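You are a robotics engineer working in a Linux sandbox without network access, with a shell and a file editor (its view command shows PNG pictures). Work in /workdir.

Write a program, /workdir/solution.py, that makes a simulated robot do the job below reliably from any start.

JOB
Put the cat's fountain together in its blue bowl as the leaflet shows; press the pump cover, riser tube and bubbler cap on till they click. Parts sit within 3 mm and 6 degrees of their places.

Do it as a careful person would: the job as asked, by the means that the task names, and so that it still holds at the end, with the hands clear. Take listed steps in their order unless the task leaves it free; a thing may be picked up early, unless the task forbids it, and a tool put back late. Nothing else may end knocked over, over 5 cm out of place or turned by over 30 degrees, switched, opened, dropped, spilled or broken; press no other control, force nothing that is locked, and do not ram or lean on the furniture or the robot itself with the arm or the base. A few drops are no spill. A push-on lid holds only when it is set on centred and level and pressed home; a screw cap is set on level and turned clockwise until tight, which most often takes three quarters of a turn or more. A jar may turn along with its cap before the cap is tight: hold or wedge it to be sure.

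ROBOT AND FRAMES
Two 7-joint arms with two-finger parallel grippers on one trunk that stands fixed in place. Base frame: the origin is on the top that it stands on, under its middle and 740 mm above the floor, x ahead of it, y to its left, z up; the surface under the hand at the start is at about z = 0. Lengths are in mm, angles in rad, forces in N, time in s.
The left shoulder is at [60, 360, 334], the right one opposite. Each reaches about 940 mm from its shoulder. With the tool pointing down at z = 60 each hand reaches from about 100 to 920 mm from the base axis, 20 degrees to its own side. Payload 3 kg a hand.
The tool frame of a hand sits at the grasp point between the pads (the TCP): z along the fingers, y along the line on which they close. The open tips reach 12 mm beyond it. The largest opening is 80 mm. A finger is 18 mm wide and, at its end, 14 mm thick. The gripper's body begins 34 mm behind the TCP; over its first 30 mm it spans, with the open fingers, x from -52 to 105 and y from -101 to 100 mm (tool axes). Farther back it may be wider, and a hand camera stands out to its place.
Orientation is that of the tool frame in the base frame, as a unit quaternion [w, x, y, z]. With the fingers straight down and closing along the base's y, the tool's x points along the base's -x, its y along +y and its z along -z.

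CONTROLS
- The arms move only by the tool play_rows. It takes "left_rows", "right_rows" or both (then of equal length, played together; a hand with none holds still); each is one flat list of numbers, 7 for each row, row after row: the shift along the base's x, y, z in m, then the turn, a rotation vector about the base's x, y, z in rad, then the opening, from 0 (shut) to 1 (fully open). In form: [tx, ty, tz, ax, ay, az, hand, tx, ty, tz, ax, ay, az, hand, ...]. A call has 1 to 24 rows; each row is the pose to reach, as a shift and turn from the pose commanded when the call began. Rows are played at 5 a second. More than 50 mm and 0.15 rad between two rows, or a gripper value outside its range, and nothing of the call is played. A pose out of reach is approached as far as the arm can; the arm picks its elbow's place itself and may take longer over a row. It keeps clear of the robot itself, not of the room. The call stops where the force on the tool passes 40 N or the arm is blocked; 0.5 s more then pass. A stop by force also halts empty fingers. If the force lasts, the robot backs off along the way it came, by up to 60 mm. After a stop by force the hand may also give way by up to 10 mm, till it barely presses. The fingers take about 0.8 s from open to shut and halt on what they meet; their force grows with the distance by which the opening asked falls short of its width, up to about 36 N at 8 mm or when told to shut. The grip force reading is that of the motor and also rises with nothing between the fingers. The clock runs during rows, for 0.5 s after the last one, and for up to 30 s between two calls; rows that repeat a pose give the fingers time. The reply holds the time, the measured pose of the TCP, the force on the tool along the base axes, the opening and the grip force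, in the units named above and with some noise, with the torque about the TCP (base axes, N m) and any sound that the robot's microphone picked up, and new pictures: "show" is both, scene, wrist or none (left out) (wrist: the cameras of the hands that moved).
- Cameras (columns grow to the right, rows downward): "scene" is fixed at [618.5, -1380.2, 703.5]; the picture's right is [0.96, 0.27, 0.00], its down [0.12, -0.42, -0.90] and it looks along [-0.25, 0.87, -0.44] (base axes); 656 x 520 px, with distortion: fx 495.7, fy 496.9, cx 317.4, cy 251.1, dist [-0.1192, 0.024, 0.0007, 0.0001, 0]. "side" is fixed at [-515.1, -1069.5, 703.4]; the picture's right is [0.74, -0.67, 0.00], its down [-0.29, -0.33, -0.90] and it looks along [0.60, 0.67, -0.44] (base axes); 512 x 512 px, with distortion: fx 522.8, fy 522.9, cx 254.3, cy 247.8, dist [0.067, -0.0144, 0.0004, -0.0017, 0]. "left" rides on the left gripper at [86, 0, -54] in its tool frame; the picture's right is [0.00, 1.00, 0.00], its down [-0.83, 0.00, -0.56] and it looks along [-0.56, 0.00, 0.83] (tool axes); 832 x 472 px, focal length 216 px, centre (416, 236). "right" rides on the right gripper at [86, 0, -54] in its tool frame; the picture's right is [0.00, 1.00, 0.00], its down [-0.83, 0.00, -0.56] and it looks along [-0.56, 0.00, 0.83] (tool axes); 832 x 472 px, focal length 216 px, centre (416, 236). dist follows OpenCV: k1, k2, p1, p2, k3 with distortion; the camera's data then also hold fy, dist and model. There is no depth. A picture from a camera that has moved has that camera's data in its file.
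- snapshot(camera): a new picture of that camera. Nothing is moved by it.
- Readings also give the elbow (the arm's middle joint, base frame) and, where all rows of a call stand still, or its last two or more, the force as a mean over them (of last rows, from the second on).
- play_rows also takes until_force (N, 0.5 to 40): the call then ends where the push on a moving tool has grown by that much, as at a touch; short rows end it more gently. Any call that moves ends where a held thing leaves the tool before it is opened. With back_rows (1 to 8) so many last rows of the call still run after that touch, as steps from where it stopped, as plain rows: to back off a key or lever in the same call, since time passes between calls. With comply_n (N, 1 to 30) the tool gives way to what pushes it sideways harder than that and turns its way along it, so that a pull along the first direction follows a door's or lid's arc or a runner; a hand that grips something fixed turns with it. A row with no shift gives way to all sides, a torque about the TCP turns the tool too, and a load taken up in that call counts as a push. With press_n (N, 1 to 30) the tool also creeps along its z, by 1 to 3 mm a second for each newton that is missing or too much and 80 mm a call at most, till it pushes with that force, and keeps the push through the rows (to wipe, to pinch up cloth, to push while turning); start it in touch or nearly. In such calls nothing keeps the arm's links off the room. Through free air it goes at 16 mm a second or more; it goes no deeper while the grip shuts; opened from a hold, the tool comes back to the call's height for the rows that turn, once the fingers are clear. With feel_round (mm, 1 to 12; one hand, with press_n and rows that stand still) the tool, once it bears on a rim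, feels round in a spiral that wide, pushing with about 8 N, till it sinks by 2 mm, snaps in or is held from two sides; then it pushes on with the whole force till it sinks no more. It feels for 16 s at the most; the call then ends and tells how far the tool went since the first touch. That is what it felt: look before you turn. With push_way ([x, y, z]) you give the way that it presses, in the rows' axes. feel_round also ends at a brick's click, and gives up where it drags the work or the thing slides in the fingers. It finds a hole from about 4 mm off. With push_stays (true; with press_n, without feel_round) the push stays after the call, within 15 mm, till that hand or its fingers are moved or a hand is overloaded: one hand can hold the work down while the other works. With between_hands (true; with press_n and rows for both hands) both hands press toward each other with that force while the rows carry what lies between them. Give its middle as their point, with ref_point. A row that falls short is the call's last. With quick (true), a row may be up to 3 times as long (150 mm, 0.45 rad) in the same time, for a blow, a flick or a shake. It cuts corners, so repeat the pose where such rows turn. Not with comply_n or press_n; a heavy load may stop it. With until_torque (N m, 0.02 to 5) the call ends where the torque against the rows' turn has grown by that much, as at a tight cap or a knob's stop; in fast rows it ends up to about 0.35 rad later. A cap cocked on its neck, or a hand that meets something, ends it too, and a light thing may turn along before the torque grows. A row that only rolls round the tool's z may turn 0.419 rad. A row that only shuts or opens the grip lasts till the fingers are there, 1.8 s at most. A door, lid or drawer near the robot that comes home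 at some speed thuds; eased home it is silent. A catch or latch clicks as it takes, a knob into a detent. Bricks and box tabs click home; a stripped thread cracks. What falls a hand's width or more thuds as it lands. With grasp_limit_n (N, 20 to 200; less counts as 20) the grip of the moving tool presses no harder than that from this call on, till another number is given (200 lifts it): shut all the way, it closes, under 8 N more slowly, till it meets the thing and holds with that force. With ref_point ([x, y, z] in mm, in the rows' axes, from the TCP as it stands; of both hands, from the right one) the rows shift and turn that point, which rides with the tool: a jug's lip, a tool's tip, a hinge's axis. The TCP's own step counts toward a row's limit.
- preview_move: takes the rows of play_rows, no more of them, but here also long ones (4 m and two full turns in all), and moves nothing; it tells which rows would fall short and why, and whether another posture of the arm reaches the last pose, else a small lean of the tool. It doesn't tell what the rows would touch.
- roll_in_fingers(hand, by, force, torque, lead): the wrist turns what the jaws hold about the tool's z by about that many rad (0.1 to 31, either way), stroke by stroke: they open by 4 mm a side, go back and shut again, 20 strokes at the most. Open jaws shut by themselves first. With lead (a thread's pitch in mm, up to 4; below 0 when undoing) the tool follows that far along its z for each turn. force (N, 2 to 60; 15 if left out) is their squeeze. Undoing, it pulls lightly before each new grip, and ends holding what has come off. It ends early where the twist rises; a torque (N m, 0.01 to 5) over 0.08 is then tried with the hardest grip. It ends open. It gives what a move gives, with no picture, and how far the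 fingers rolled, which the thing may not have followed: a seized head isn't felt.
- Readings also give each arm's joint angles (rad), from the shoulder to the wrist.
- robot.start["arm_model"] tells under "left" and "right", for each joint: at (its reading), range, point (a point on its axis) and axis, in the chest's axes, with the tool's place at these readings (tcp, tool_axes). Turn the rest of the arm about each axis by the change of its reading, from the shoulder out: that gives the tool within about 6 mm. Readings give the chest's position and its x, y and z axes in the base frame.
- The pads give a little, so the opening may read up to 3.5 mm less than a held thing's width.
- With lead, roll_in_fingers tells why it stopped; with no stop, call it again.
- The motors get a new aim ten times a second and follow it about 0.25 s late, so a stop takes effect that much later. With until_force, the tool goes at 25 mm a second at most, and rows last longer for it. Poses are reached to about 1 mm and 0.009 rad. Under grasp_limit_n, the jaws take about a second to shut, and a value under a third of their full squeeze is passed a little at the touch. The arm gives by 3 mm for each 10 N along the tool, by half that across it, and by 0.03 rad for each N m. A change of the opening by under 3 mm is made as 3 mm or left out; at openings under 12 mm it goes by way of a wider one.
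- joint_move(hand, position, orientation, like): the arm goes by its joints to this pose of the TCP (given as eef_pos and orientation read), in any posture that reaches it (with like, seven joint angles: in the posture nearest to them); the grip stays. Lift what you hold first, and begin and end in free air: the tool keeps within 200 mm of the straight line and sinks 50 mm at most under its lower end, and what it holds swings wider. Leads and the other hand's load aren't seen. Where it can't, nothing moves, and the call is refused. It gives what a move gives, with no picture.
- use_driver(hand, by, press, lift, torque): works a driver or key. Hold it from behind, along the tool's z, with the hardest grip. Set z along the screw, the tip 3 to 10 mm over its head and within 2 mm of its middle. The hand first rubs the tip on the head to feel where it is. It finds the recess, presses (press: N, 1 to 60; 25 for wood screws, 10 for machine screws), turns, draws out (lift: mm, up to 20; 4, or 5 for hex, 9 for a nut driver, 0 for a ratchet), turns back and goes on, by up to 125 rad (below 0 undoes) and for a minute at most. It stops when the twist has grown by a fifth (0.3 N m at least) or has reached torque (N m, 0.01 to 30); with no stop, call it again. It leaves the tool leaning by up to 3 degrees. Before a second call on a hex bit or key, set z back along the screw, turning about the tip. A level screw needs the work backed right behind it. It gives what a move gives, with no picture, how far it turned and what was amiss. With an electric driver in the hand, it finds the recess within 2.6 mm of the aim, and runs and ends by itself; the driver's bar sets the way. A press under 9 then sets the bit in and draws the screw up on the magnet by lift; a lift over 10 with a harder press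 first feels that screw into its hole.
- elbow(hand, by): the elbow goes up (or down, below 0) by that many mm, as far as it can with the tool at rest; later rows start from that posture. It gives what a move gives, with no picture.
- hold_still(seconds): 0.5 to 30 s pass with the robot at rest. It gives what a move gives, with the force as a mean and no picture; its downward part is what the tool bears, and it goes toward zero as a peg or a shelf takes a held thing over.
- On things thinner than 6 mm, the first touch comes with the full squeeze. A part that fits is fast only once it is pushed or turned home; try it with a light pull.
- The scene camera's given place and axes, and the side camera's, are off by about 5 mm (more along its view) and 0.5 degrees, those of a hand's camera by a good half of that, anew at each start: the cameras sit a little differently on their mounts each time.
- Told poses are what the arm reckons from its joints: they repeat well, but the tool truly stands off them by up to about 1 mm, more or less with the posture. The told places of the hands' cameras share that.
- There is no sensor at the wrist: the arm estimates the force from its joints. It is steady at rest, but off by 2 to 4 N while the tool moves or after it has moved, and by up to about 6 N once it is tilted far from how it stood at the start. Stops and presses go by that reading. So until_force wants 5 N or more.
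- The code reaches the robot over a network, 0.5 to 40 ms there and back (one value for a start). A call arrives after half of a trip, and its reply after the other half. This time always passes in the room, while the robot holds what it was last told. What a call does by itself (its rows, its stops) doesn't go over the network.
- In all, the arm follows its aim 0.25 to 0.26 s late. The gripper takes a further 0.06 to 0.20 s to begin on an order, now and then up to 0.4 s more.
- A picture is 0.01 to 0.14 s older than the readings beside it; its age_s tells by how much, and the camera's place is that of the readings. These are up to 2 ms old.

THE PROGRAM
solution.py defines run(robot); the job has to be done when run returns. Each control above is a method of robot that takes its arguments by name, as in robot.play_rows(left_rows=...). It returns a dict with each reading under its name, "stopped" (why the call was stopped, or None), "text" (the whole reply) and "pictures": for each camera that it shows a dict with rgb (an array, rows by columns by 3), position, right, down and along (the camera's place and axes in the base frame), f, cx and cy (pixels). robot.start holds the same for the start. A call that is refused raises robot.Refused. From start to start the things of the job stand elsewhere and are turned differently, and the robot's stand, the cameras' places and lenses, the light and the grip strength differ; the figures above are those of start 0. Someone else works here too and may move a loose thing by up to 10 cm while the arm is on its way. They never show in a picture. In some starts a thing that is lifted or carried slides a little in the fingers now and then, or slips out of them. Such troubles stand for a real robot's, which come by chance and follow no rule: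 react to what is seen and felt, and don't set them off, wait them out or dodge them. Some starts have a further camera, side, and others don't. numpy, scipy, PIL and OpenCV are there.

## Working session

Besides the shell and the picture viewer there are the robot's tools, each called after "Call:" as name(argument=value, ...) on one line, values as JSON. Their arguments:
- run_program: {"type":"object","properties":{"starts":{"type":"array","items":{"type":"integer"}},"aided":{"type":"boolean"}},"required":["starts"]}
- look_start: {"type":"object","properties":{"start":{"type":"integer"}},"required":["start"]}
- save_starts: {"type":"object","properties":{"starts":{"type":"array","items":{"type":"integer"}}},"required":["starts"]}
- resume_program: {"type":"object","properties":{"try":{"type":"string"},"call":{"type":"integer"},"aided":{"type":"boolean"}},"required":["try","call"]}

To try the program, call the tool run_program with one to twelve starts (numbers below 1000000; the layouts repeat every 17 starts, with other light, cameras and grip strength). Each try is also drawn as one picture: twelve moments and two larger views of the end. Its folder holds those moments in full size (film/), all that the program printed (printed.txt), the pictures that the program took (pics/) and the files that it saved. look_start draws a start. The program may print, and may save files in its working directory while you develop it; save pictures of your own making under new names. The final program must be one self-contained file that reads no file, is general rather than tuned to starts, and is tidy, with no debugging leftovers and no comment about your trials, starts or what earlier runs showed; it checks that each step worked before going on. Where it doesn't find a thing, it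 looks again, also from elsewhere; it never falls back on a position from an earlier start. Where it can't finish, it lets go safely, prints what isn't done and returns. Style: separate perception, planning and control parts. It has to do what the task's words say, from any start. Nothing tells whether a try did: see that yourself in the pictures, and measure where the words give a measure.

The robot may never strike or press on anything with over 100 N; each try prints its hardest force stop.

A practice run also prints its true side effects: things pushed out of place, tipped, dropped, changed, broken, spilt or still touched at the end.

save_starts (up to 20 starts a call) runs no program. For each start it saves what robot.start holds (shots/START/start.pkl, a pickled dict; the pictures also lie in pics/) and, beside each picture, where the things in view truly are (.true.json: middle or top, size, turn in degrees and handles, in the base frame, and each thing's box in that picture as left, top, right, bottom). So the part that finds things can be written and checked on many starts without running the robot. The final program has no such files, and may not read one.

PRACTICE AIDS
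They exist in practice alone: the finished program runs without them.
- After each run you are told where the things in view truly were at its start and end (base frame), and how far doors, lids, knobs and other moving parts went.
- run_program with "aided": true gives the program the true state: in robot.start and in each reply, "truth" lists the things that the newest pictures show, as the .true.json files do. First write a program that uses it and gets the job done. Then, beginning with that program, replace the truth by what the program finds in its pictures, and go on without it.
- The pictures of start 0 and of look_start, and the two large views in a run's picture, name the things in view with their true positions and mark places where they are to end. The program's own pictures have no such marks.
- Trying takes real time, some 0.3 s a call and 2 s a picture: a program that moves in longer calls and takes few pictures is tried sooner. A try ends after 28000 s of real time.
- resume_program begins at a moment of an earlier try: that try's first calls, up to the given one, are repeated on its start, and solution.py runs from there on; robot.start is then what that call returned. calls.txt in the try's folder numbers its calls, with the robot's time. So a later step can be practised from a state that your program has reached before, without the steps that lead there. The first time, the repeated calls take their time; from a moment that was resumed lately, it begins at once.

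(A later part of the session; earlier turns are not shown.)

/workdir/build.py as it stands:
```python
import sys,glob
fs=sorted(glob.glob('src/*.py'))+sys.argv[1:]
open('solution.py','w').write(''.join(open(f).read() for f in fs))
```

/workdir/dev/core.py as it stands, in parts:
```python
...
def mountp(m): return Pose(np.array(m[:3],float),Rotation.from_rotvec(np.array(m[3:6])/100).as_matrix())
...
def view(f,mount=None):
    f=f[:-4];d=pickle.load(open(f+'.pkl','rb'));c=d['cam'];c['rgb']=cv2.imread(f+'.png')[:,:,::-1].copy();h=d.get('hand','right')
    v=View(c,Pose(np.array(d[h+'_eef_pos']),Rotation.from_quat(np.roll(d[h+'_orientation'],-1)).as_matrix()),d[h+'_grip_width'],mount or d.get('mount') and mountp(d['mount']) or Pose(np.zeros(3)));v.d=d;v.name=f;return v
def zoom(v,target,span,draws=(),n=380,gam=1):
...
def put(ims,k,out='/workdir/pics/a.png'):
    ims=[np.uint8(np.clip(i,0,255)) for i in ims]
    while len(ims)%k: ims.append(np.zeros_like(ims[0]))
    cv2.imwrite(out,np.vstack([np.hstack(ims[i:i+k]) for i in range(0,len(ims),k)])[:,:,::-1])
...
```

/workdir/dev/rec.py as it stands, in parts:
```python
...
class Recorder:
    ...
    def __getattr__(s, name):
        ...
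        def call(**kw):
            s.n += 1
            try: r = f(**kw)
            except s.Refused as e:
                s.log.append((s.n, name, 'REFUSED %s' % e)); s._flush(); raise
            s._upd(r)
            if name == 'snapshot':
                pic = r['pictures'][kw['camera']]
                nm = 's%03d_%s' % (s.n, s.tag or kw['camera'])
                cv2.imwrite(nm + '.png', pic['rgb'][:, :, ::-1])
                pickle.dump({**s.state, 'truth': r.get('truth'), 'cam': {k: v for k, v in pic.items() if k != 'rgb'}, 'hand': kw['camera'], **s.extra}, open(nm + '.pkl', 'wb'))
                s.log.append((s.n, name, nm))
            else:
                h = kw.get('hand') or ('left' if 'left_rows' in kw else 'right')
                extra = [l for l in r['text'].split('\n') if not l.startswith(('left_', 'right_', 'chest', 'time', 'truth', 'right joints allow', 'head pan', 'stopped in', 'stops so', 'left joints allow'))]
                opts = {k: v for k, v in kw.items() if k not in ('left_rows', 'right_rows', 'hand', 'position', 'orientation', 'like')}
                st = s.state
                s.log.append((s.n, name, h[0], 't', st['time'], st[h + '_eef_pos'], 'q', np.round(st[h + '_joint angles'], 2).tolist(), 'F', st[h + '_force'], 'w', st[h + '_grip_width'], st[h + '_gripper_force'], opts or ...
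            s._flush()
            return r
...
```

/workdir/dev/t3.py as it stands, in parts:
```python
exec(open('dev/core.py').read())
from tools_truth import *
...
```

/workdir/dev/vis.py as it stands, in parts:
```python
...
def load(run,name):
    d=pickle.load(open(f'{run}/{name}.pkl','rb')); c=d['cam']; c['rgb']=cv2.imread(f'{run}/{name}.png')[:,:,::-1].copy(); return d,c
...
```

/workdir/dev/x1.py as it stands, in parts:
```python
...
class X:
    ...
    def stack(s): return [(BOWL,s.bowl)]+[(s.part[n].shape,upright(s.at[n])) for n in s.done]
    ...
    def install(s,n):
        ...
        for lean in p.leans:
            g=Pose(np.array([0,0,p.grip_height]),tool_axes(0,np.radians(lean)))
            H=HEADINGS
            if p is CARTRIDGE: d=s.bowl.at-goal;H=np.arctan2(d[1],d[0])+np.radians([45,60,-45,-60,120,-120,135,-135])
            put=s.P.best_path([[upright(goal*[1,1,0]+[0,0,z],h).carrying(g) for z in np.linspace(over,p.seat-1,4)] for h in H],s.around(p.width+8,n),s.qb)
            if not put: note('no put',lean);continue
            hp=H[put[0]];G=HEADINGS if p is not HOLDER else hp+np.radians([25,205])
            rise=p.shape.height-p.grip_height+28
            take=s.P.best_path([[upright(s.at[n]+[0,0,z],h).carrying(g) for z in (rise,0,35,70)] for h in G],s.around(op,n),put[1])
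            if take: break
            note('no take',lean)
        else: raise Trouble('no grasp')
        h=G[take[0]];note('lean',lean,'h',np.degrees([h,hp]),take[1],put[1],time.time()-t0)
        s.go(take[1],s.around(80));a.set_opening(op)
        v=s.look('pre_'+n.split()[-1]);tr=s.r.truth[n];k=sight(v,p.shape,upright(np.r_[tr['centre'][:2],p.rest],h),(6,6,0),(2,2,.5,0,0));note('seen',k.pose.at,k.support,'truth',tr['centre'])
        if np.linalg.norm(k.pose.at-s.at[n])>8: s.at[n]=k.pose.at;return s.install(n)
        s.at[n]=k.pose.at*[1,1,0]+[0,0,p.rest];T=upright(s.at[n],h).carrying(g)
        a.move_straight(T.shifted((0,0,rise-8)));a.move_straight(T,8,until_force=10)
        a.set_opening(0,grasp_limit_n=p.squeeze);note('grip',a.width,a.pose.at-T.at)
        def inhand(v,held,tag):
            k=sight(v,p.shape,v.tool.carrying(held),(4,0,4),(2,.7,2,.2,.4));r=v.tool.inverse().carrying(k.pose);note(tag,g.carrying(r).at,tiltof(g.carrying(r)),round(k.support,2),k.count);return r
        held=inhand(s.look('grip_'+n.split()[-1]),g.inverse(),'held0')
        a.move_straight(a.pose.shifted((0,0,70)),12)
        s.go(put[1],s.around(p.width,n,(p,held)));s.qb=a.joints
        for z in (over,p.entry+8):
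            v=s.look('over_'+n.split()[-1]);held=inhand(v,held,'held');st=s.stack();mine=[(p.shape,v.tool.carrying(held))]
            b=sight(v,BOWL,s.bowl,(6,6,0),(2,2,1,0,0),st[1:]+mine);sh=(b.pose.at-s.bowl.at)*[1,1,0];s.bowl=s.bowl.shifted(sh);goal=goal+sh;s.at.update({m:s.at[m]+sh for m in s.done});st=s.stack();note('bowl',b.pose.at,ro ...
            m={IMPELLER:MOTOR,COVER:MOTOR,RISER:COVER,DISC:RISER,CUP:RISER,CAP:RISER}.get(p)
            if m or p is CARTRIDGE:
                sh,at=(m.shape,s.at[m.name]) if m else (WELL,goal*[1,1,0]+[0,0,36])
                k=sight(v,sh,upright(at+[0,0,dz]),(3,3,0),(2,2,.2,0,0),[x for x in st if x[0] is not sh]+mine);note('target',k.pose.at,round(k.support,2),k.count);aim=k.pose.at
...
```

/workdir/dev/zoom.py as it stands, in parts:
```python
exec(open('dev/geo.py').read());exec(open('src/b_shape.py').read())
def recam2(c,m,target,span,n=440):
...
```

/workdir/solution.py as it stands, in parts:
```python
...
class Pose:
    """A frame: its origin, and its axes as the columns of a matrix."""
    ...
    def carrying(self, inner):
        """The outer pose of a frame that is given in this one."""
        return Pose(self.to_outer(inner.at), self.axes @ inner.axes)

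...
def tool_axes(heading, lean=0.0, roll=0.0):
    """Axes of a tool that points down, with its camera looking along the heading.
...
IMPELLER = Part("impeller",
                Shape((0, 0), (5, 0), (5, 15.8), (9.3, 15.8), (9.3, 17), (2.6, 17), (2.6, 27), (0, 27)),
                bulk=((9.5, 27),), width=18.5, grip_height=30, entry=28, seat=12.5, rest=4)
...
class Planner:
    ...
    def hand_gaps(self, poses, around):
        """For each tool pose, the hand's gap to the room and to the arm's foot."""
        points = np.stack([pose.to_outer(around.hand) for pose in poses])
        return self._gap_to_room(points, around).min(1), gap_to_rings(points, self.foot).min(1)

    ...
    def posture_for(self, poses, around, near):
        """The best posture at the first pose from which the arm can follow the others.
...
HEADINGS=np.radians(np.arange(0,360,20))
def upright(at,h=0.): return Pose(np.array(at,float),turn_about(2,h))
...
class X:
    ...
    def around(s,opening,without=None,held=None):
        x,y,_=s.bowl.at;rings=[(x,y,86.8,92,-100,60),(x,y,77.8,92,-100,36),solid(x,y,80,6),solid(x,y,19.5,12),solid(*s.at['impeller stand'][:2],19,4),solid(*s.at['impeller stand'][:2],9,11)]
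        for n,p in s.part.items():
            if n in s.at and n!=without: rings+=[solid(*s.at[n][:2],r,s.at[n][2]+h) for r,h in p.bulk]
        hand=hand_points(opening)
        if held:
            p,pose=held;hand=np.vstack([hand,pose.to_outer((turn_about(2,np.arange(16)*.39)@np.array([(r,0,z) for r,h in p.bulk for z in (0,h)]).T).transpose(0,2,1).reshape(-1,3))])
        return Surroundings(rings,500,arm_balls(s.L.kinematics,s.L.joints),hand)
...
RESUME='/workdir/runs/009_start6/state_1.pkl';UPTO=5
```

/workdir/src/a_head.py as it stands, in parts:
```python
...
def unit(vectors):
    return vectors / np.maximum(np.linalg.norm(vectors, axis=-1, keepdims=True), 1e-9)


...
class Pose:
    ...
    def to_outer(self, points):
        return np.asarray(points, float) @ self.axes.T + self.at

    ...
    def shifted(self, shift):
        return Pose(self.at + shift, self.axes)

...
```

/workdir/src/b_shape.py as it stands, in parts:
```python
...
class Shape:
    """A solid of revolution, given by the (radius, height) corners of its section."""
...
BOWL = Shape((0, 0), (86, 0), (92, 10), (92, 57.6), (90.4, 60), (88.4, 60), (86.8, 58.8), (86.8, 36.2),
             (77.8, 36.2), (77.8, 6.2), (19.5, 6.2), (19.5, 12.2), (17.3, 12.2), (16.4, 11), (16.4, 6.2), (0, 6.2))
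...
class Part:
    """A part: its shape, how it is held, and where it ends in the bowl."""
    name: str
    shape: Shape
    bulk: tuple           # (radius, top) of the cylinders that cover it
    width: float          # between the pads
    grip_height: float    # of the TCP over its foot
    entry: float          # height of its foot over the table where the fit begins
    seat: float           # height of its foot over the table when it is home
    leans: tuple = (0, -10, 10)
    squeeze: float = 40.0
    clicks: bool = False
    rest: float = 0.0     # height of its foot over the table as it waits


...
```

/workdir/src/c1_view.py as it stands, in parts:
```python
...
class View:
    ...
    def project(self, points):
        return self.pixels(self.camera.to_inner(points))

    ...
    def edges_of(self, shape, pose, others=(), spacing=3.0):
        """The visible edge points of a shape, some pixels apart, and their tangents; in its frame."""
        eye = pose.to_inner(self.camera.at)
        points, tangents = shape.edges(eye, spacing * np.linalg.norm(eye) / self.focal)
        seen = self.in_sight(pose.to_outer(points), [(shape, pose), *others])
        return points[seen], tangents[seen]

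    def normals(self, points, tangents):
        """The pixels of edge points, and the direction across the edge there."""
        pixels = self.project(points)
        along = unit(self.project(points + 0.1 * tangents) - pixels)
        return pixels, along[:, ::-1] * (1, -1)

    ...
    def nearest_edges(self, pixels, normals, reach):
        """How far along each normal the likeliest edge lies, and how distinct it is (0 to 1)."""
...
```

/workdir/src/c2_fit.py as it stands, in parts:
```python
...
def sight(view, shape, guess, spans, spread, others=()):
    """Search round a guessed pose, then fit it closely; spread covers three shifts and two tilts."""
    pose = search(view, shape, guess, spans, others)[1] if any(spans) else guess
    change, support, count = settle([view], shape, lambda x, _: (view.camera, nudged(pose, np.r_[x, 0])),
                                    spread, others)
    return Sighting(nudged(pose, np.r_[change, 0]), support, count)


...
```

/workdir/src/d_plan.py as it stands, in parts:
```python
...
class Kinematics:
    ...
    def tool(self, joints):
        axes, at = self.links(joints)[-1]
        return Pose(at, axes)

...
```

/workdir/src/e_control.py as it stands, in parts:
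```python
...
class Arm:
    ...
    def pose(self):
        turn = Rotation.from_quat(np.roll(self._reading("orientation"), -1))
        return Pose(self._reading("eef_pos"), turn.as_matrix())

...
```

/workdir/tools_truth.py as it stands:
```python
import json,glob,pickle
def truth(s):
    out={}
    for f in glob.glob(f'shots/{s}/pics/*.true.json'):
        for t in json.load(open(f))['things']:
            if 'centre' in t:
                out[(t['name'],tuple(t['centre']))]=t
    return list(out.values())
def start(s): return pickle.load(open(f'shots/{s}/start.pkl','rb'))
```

Call:
resume_program(try="009_start6", call=37, aided=true)

```text
start 6: the program crashed; ended at 58 s after 0 calls; force stops 1, the hardest at 40 N; side effects: none; picture: runs/010_start6/film.png
truly, at the start (base frame, mm): fountain bowl middle [311.0, -349.0, 30.0], turned -90.0 degrees; pump motor middle [268.0, -153.0, 11.0], turned -87.0 degrees; impeller middle [167.0, -494.0, 18.0], turned -110.0 degrees; foam sleeve middle [213.0, -579.0, 13.0], turned -87.0 degrees; filter holder middle [375.0, -560.0, 11.0], turned -65.0 degrees; charcoal cartridge middle [129.0, -559.0, 8.0], turned -75.0 degrees; charcoal cartridge middle [177.0, -726.0, 8.0], turned -99.0 degrees; drinking disc middle [394.0, -135.0, 11.0], turned -94.0 degrees; spout cup middle [141.0, -66.0, 14.0], turned -77.0 degrees; pump cover middle [151.0, -191.0, 15.0], turned -125.0 degrees; riser tube middle [402.0, -712.0, 35.0], turned -120.0 degrees; bubbler cap middle [205.0, -779.0, 8.0], turned -102.0 degrees; fountain leaflet middle [607.0, -278.0, 133.0], turned -90.0 degrees; impeller stand middle [167.0, -494.0, 6.0], turned -110.0 degrees
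truly, at the end (base frame, mm): fountain bowl middle [308.0, -348.0, 30.0], turned -92.0 degrees; pump motor middle [308.0, -348.0, 17.0], turned -114.0 degrees; impeller middle [167.0, -494.0, 18.0], turned -110.0 degrees; foam sleeve middle [213.0, -579.0, 13.0], turned -87.0 degrees; filter holder middle [375.0, -560.0, 11.0], turned -65.0 degrees; charcoal cartridge middle [129.0, -559.0, 8.0], turned -75.0 degrees; charcoal cartridge middle [177.0, -726.0, 8.0], turned -99.0 degrees; drinking disc middle [394.0, -135.0, 11.0], turned -94.0 degrees; spout cup middle [141.0, -66.0, 14.0], turned -77.0 degrees; pump cover middle [151.0, -191.0, 15.0], turned -125.0 degrees; riser tube middle [402.0, -712.0, 35.0], turned -120.0 degrees; bubbler cap middle [205.0, -779.0, 8.0], turned -102.0 degrees; impeller stand middle [167.0, -494.0, 6.0], turned -110.0 degrees; yellow t-shirt middle [416.0, 261.0, 2.0], its own corners (two of the hem, then the upper outer ends) [[166.0, 398.0, 2.0], [207.0, 67.0, 2.0], [561.0, 24.0, 3.0], [499.0, 525.0, 3.0]], the middle of its top edge [617.0, 285.0, 2.0], 100% lying open; fountain leaflet middle [607.0, -278.0, 133.0], turned -90.0 degrees; white clothespin middle [235.0, 15.0, 8.0], turned 14.0 degrees
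Traceback (most recent call last):
  File "solution.py", line 849, in run
    for n in ORDER[len(x.done):UPTO]: x.install(n)
                                      ~~~~~~~~~^^^
  File "solution.py", line 805, in install
    else: raise Trouble('no grasp')
          ^^^^^^^^^^^^^^^^^^^^^^^^^
<run_path>.Trouble: no grasp
```

```bash
cd /workdir; cat runs/010_start6/log.txt; cat > dev/t5.py <<'EOF'
import sys;sys.path.insert(0,'.')
from solution import *
from tools_truth import *
class R: Refused=Exception
r=R();r.start=start(6);r.start['truth']=list(truth(6).values()) if isinstance(truth(6),dict) else truth(6)
x=X(r);m,b,x.at,x.done,x.wells,x.qb=pickle.load(open(RESUME,'rb'));x.bowl=upright(b);x.L.readings['left_joint angles']=[-.2,0,0,2,0,1,0]
p=IMPELLER;n=p.name;g=Pose(np.array([0,0,p.grip_height]),tool_axes(0,0));print(x.at)
for h in HEADINGS[::2]:
    ps=[upright(x.at[n]+[0,0,z],h).carrying(g) for z in (25,0,35,70)];ar=x.around(38,n);print(round(np.degrees(h)),*x.P.hand_gaps(ps,ar),[bool(x.P.posture_for([q],ar,x.qb)) for q in ps],x.P.posture_for(ps,ar,x.qb))
EOF
python3 dev/t5.py
```

```text
   # ===== impeller
   # no take 0
   # no put -10
   # no put 10
{'fountain bowl': array([ 311., -349.,    0.]), 'pump motor': array([ 307.89, -347.03,    6.  ]), 'impeller': array([ 167., -494.,    4.]), 'foam sleeve': array([ 213., -579.,    0.]), 'filter holder': array([ 375., -560.,    0.]), 'c1': array([ 129., -559.,    0.]), 'c2': array([ 177., -726.,    0.]), 'drinking disc': array([ 394., -135.,    0.]), 'spout cup': array([141., -66.,   0.]), 'pump cover': array([ 151., -191.,    0.]), 'riser tube': array([ 402., -712.,    0.]), 'bubbler cap': array([ 205., -779.,    0.]), 'fountain leaflet': array([ 607., -278.,    0.]), 'impeller stand': array([ 167., -494.,    0.])}
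0 [38.33 15.62 47.97 76.21] [-5.58 -5.58 -5.58 -5.58] [True, True, True, False] None
40 [38.33 15.62 47.46 75.62] [-25.9 -25.9 -25.9 -21. ] [False, True, False, False] None
80 [38.33 15.62 48.05 80.43] [7.17 7.17 7.17 7.17] [True, True, True, False] None
120 [36.34 13.98 46.05 80.37] [22.56 22.56 22.56 22.56] [True, True, True, False] None
160 [38.1  15.62 47.1  79.63] [24.72 24.72 24.72 24.72] [True, True, True, False] None
200 [38.33 15.62 47.66 75.74] [-26.12 -26.12 -26.12 -21.  ] [False, False, False, False] None
240 [38.33 15.62 48.05 76.56] [-20.47 -20.47 -20.47 -20.47] [True, False, True, False] None
280 [38.33 15.62 48.05 82.61] [-19.59 -19.59 -19.59  -9.05] [True, True, True, False] None
320 [36.44 14.24 46.13 79.91] [-32.48 -32.78 -26.23  -9.05] [True, True, False, False] None
```

```bash
cd /workdir; python3 - <<'EOF'
import re
s=open('src/b_shape.py').read()
s=s.replace("grip_height: float    # of the TCP over its foot","tips: float           # height of the fingers' lowest point over its foot")
s=re.sub(r"grip_height=([\d.]+)",lambda m:"tips=%g"%(float(m.group(1))-11),s).replace("width=42, tips=15","width=42, tips=11.5")
open('src/b_shape.py','w').write(s)
s=open('dev/x1.py').read()
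s=s.replace("g=Pose(np.array([0,0,p.grip_height]),","gh=p.tips+11*np.cos(np.radians(lean))+9*abs(np.sin(np.radians(lean)));g=Pose(np.array([0,0,gh]),").replace("p.grip_height","gh")
s=s.replace("(rise,0,35,70)","(rise,0)").replace("a.pose.shifted((0,0,70)),12","a.pose.shifted((0,0,rise)),12").replace("rise=p.shape.height-gh+28","rise=max(25,p.shape.height-p.tips+12)")
open('dev/x1.py','w').write(s)
EOF
python3 build.py dev/rec.py dev/x1.py; python3 -c "import solution"
```

```text
(no output)
```

Call:
resume_program(try="009_start6", call=37, aided=true)

```text
start 6: the program crashed; ended at 128 s after 58 calls; force stops 0; side effects: wj sleeve is still touched; picture: runs/011_start6/film.png
truly, at the start (base frame, mm): fountain bowl middle [311.0, -349.0, 30.0], turned -90.0 degrees; pump motor middle [268.0, -153.0, 11.0], turned -87.0 degrees; impeller middle [167.0, -494.0, 18.0], turned -110.0 degrees; foam sleeve middle [213.0, -579.0, 13.0], turned -87.0 degrees; filter holder middle [375.0, -560.0, 11.0], turned -65.0 degrees; charcoal cartridge middle [129.0, -559.0, 8.0], turned -75.0 degrees; charcoal cartridge middle [177.0, -726.0, 8.0], turned -99.0 degrees; drinking disc middle [394.0, -135.0, 11.0], turned -94.0 degrees; spout cup middle [141.0, -66.0, 14.0], turned -77.0 degrees; pump cover middle [151.0, -191.0, 15.0], turned -125.0 degrees; riser tube middle [402.0, -712.0, 35.0], turned -120.0 degrees; bubbler cap middle [205.0, -779.0, 8.0], turned -102.0 degrees; fountain leaflet middle [607.0, -278.0, 133.0], turned -90.0 degrees; impeller stand middle [167.0, -494.0, 6.0], turned -110.0 degrees
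truly, at the end (base frame, mm): fountain bowl middle [308.0, -348.0, 30.0], turned -92.0 degrees; pump motor middle [309.0, -348.0, 17.0], turned -114.0 degrees; impeller middle [308.0, -348.0, 25.0], turned -10.0 degrees; foam sleeve middle [536.0, -310.0, 308.0], turned -61.0 degrees; filter holder middle [375.0, -560.0, 11.0], turned -65.0 degrees; charcoal cartridge middle [129.0, -559.0, 8.0], turned -75.0 degrees; charcoal cartridge middle [177.0, -726.0, 8.0], turned -99.0 degrees; drinking disc middle [394.0, -135.0, 11.0], turned -94.0 degrees; spout cup middle [141.0, -66.0, 14.0], turned -77.0 degrees; pump cover middle [309.0, -348.0, 39.0], turned 136.0 degrees; riser tube middle [402.0, -712.0, 35.0], turned -120.0 degrees; bubbler cap middle [205.0, -779.0, 8.0], turned -102.0 degrees; fountain leaflet middle [607.0, -278.0, 133.0], turned -90.0 degrees; yellow t-shirt middle [416.0, 261.0, 2.0], its own corners (two of the hem, then the upper outer ends) [[166.0, 398.0, 2.0], [207.0, 67.0, 2.0], [561.0, 24.0, 3.0], [499.0, 525.0, 3.0]], the middle of its top edge [617.0, 285.0, 2.0], 100% lying open; white clothespin middle [235.0, 15.0, 8.0], turned 14.0 degrees; folded blue t-shirt middle [448.0, 672.0, 31.0], turned -89.0 degrees
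Traceback (most recent call last):
  File "solution.py", line 849, in run
    for n in ORDER[len(x.done):UPTO]: x.install(n)
                                      ~~~~~~~~~^^^
  File "solution.py", line 817, in install
    s.go(put[1],s.around(p.width,n,(p,held)));s.qb=a.joints
    ~~~~^^^^^^^^^^^^^^^^^^^^^^^^^^^^^^^^^^^^^
  File "solution.py", line 776, in go
    for w in way: s.a.move_joints(w)
                  ~~~~~~~~~~~~~~~^^^
  File "solution.py", line 687, in move_joints
    reply = self._note(self.robot.joint_move(
                       ~~~~~~~~~~~~~~~~~~~~~^
  File "solution.py", line 722, in call
    try: r = f(**kw)
             ~^^^^^^
Refused: it found no way there; nothing moved
```

```bash
cd /workdir; cat > dev/lg.sh <<'EOF'
#!/bin/bash
# short log: notes and calls with options
f=$(ls -d runs/$1*/ | head -1)log.txt
grep -v -e ' snapshot ' $f | grep -e '#' -e '{' -e REFUSED -e stopped | sed -E "s/ q \[[^]]*\]//; s/\{'name'.*'centre': (\[[^]]*\]).*'tilt': ([0-9.]+), 'foot_top_z': (\[[^]]*\]).*/T \1 tilt \2 \3/; s/play_rows r //; s/  +/ /g" | cut -c1-${2:-200}
EOF
chmod +x dev/lg.sh; dev/lg.sh 011
```

```text
 # ===== impeller
 # lean 0 h [100. 200.] [-1.13 0.13 0.45 2.91 2.67 -0.13 1.18] [-0.74 0.21 0.93 2.67 2.67 -0.38 0.28] 0.2354745864868164
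 # seen [ 166.13 -498.33 3.98] 0.4597201943397522 truth [167.0, -494.0, 18.0]
6 t 64.5 [166.3, -497.7, 33.7] F [0.9, -1.7, 0.7] w 37.4 0.1 {'until_force': 10} 
7 t 65.4 [166.3, -497.7, 33.7] F [1.1, -2.0, 0.9] w 18.0 30.2 {'grasp_limit_n': 40.0} 
 # grip 18.0 [ 0.17 0.63 -0.3 ]
 # held0 [-3.97 -0.29 1. ] [ 0. -0.02] 0.39 125
 # held [ 0.9 -1.01 3.39] [ 0.01 -0. ] 0.55 120
 # bowl [ 308.31 -347.19 -0.04] 0.67 829
 # target [ 308.02 -346.78 5.96] 0.53 281
13 t 72.8 [309.5, -348.1, 62.8] F [0.4, -0.7, 1.7] w 18.0 29.6 {'until_force': 10} 
 # held [ 3. -1.03 2.01] [0.02 0.01] 0.49 123
 # bowl [ 308.31 -347.22 -0.02] 0.63 837
 # target [ 307.96 -346.81 5.98] 0.56 295
 # entry [-0.01 -0.09 30.92]
16 t 76.9 [311.5, -346.4, 40.7] F [0.6, -1.3, 6.8] w 18.0 29.2 {'until_force': 15} 
 # down [ 0.11 0.18 12.76] [ 0.6 -1.3 6.8]
 # held [ 2.57 -0.85 0.99] [0.02 0.01] 0.29 118
 # foot [ 0.57 0.16 11.73] T [308.0, -348.0, 25.0] tilt 1 [11.0, 38.0]
 # after [ 308.66 -345.84 13.68] [0.4 0.03] 0.51 T [308.0, -348.0, 25.0] tilt 0 [11.0, 38.0]
 # saved 2
 # ===== pump cover
 # lean 0 h [260. 160.] [ 0.91 0.19 0.39 2.85 2.58 -0.13 0.46] [-0.61 0.24 0.82 2.69 2.59 -0.34 1.07] 0.13663983345031738
 # seen [ 150.54 -189.73 -0.86] 0.5690965056419373 truth [151.0, -191.0, 15.0]
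28 t 89.5 [150.4, -189.8, 16.6] F [1.8, -1.7, 0.8] w 52.1 0.0 {'until_force': 10} 
29 t 90.6 [150.5, -189.7, 16.6] F [1.7, -1.8, 0.6] w 31.2 29.2 {'grasp_limit_n': 40.0} 
 # grip 31.2 [-0.04 0.03 0.6 ]
 # held0 [ 1.35 -0.69 -0.81] [-0.08 -0.01] 0.5 263
 # held [ 1.85 -0.51 -0.74] [-0.19 0.01] 0.47 263
 # bowl [ 308.3 -347.03 0.01] 0.66 831
 # target [ 307.76 -346.74 5.97] 0.56 244
36 t 99.3 [309.6, -347.4, 52.6] F [1.8, -0.3, 1.1] w 31.2 30.9 {'until_force': 10} 
 # held [ 2.41 -0.11 -2.98] [-0.27 0.01] 0.5 257
 # bowl [ 308.36 -347.52 -0.09] 0.65 787
 # target [ 307.82 -347.2 5.92] 0.53 172
 # entry [ 0.27 0.23 31.61]
39 t 101.9 [309.9, -348.2, 41.8] F [0.8, -1.0, 5.5] w 31.2 29.4 {'until_force': 15} 
 # down [-0.13 -0. 22.91] [ 0.8 -1. 5.5]
40 t 104.0 [310.0, -348.4, 41.7] F [0.9, -1.1, 8.7] w 31.2 30.4 {'press_n': 10, 'push_way': [0, 0, -1]} 
 # press 10 [-0.03 -0.2 22.81] [ 0.9 -1.1 8.7]
41 t 106.2 [309.9, -347.9, 40.6] F [0.2, -0.4, 22.4] w 31.2 29.9 {'press_n': 20, 'push_way': [0, 0, -1]} ['heard: snap']
 # press 20 [-0.11 0.21 21.71] [ 0.2 -0.4 22.4]
42 t 108.3 [309.7, -348.0, 39.8] F [-1.9, -1.7, 33.4] w 31.2 29.8 {'press_n': 30, 'push_way': [0, 0, -1]} 
 # press 30 [-0.28 0.07 20.9 ] [-1.9 -1.7 33.4]
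 # held [ 1.44 -0.03 0.25] [-0.36 0.02] 0.47 262
 # foot [ 0.6 -0.33 24.14] T [308.0, -348.0, 39.0] tilt 0 [24.0, 53.0]
 # after [ 308.2 -346.74 22.56] [ 0.49 -0.58] 0.58 T [309.0, -348.0, 39.0] tilt 0 [24.0, 53.0]
 # saved 3
 # ===== foam sleeve
 # lean 0 h [ 80. 140.] [-1.23 0.33 0.42 2.61 2.61 -0.26 1.43] [-0.68 0.22 0.88 2.68 2.64 -0.36 1.36] 0.2878592014312744
 # seen [ 213.72 -578.83 -0.2 ] 0.7263465523719788 truth [213.0, -579.0, 13.0]
53 t 120.8 [213.4, -579.0, 23.8] F [1.2, -1.7, 1.0] w 75.1 0.1 {'until_force': 10} 
54 t 123.6 [213.2, -578.9, 24.1] F [1.1, -1.6, 1.4] w 36.0 14.2 {'grasp_limit_n': 20} 
 # grip 36.0 [-0.52 -0.07 0.1 ]
 # held0 [ 1.39 -0.25 -0.88] [ 0.02 -0. ] 0.24 245
58 joint_move REFUSED it found no way there; nothing moved
```

```bash
cd /workdir; tail -7 runs/011_start6/log.txt | cut -c1-200; sed -i "s/'REFUSED %s' % e))/'REFUSED %s' % e, np.round(kw.get('like', 0), 2)))/" dev/rec.py; cat > dev/t4.py <<'EOF'
exec(open('dev/core.py').read())
ims=[]
for f,g in (('pre_impeller',1.2),('grip_impeller',1.2),('over_impeller',1.2),('home_impeller',1),('after_impeller',1),('pre_cover',.7),('grip_cover',.7),('over_cover',.7),('after_cover',.7),('pre_sleeve',.5),('grip_sleeve',.5)):
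  for ff in sorted(glob.glob(f'runs/011_start6/*{f}.pkl'))[-1:]:
    v=view(ff);ims.append(zoom(v,v.tool.to_outer((0,0,{'pre':35,'aft':35}.get(f[:3],12))),75,gam=g))
put(ims,4)
EOF
python3 dev/t4.py
```

```text
54 play_rows r t 123.6 [213.2, -578.9, 24.1] q [-1.09, 0.4, 0.29, 2.6, 2.53, -0.2, 1.52] F [1.1, -1.6, 1.4] w 36.0 14.2 {'grasp_limit_n': 20}  
   # grip 36.0 [-0.52 -0.07  0.1 ]
55 snapshot s055_grip_sleeve
   # held0 [ 1.39 -0.25 -0.88] [ 0.02 -0.  ] 0.24 245
56 play_rows r t 124.8 [213.4, -578.8, 48.9] q [-1.24, 0.34, 0.44, 2.61, 2.59, -0.27, 1.44] F [0.8, -2.0, -1.5] w 34.3 15.6   
57 joint_move r t 127.6 [529.3, -308.1, 317.5] q [-0.91, -0.14, 1.17, 2.18, 2.74, -0.5, 1.82] F [0.8, 0.2, -1.3] w 34.3 16.2   
58 joint_move REFUSED it found no way there; nothing moved
```

View /workdir/pics/a.png

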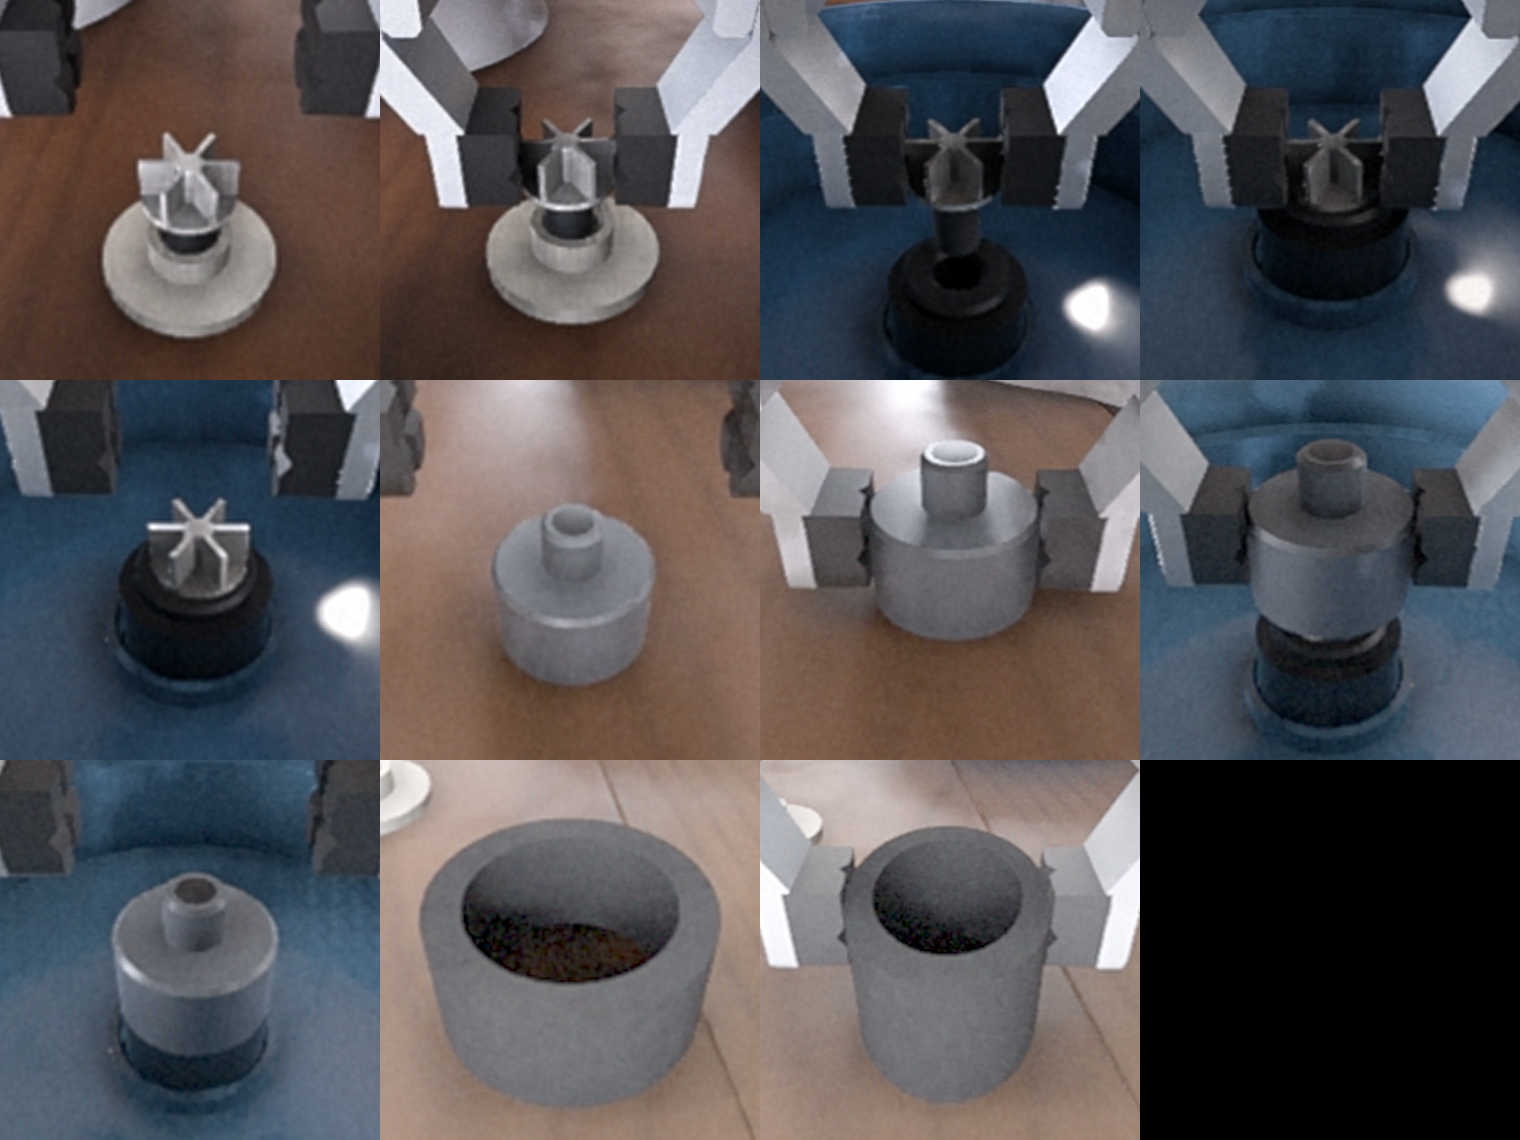

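```bash
cd /workdir
cat > dev/fit2.py <<'EOF'
exec(open('dev/core.py').read())
def edges_param(fun,p,v,at,others=()):
    sh=Shape(*fun(p));P,T=v.edges_of(sh,Pose(at),others,2.)
    rz=np.c_[np.hypot(P[:,0],P[:,1]),P[:,2]];A=sh.corners;B=np.roll(A,-1,0)
    t=np.clip(((rz[:,None]-A)*(B-A)).sum(-1)/((B-A)**2).sum(-1),0,1);k=np.linalg.norm(A+t[...,None]*(B-A)-rz[:,None],axis=-1).argmin(1);t=t[np.arange(len(k)),k][:,None]
    u=unit(P[:,:2])
    def pts(p):
        A=np.array(fun(p),float);q=A[k]*(1-t)+np.roll(A,-1,0)[k]*t;return np.c_[u*q[:,:1],q[:,1]]
    return pts,T
def fit_outline(fun,p0,data,psig=.7,zsig=.3,reaches=(2.5,2,1.5,1.5)):
    """data: (view, at, others)"""
    n=len(p0);ats=[sight(v,Shape(*fun(p0)),Pose(np.array(at,float)),(4,4,0),(2,2,0,0,0),o).pose.at for v,at,o in data]
    x=np.r_[p0,np.ravel(ats)];x0=x.copy();sig=np.r_[[psig]*n,[2,2,zsig]*len(data)]
    for reach in reaches:
        obs=[]
        for i,(v,_,o) in enumerate(data):
            cols=np.r_[np.arange(n),n+3*i+np.arange(3)];y=x[cols];pts,T=edges_param(fun,y[:n],v,y[n:],o)
            uv,nn=v.normals(pts(y[:n])+y[n:],T);off,w=v.nearest_edges(uv,nn,reach)
            f=lambda y:(v.project(pts(y[:n])+y[n:])*nn).sum(1);f0=f(y);obs.append((cols,np.stack([(f(y+1e-3*e)-f0)/1e-3 for e in np.eye(len(y))],1),off,w))
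        dx=np.zeros(len(x))
        for it in range(6):
            H=np.diag(1/sig**2);g=(x+dx-x0)/sig**2
            for cols,J,off,w in obs:
                r=J@dx[cols]-off;ww=w/(1+(r/(reach/4))**2)*160/w.sum();H[np.ix_(cols,cols)]+=J.T@(J*ww[:,None]);g[cols]+=J.T@(ww*r)
            dx-=np.linalg.solve(H,g)
        x+=dx
    print('p',x[:n]);print('dz',(x-x0)[n+2::3]);print('fit',np.array([np.mean(w*(np.abs(J@dx[c]-off)<.7)) for c,J,off,w in obs]))
    return Shape(*fun(x[:n])),x[n:].reshape(-1,3)
def show(sh,ats,data,span,gam=1,k=4):
    put([zoom(v,at+[0,0,sh.height/2],span,[(sh,Pose(at)),*o],gam=gam) for (v,_,o),at in zip(data,ats)],k)
def G(run,pat,mount=None): return [view(f,mount) for f in sorted(glob.glob(f'runs/{run}*/s*{pat}.pkl'))]
EOF
cat > dev/g8.py <<'EOF'
exec(open('dev/fit2.py').read())
m6b=mountp([-.35,.47,3.62,.12,-.14,.07]);B=[(BOWL,Pose(np.array([308.3,-347.1,0])))]
fun=lambda p:[(0,0),(16-p[7],0),(16,p[7]),(16,p[0]),(p[1],p[0]),(p[1],p[2]),(p[3],22),(p[4],22),(p[5],p[6]),(p[5],6),(0,6)]
D=[(v,(268,-152,0),()) for v in G('008','motor',m6b)+G('009','pre_motor')+G('009','grip_motor')]+[(v,(308,-347,6),B) for v in G('009','after_motor')]
sh,a=fit_outline(fun,[18,12.6,21,11.6,6.4,5.4,21,1],D);ims=[zoom(v,at+[0,0,11],50,[(sh,Pose(at))],gam=.5) for (v,_,o),at in zip(D,a)][2:]
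fun=lambda p:[(13,0),(16,0),(16,p[0]),(p[4],p[1]),(p[2],p[1]),(p[2],p[6]),(p[5],p[7]),(p[3],p[7]),(p[3],18),(13,18)]
D=[(v,(150.5,-190,0),()) for v in G('011','pre_cover')+G('011','grip_cover')]+[(v,(308,-347,24),B) for v in G('011','home_cover')+G('011','after_cover')]
sh,a=fit_outline(fun,[19,20,5.7,3.7,15,4.8,28,29],D,1);print(a);ims+=[zoom(v,at+[0,0,14],50,[(sh,Pose(at))],gam=.7) for (v,_,o),at in zip(D,a)]
fun=lambda p:[(0,0),(19,0),(19,p[0]),(p[1],p[0]),(p[1],11),(p[2],11),(p[2],4),(p[3],4),(p[3],p[4]),(p[5],p[4]),(p[5],p[6]),(p[7],p[6]),(p[7],31),(0,31)]
D=[(v,(167,-494,0),()) for v in G('008','impeller',m6b)+G('011','pre_impeller')]
sh,a=fit_outline(fun,[4,8.5,6,5,20.5,9.3,21.7,2.6],D,1);print(a);ims+=[zoom(v,at+[0,0,14],55,[(sh,Pose(at))],gam=1.2) for (v,_,o),at in zip(D,a)]
put(ims,4)
EOF
python3 dev/g8.py
```

```text
p [17.94 12.55 21.01 11.49  6.68  5.47 20.77  0.96]
dz [-0.05 -0.24 -0.02 -0.04 -0.09 -0.02]
fit [0.78 0.69 0.9  0.81 0.73 0.62]
p [18.02 19.02  6.02  3.87 14.99  5.04 27.99 28.97]
dz [0.   0.06 0.05 0.07]
fit [0.79 0.81 0.78 0.83]
[[ 150.28 -190.63    0.  ]
 [ 149.58 -190.62    0.06]
 [ 308.46 -347.4    24.05]
 [ 308.45 -346.91   24.07]]
p [ 4.04  8.96  6.61  5.71 21.16  9.5  21.22  2.71]
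dz [-0.01  0.06 -0.07 -0.  ]
fit [0.74 0.65 0.74 0.74]
[[ 166.5  -494.23   -0.01]
 [ 166.47 -494.42    0.06]
 [ 166.43 -494.61   -0.07]
 [ 166.83 -493.77   -0.  ]]
```

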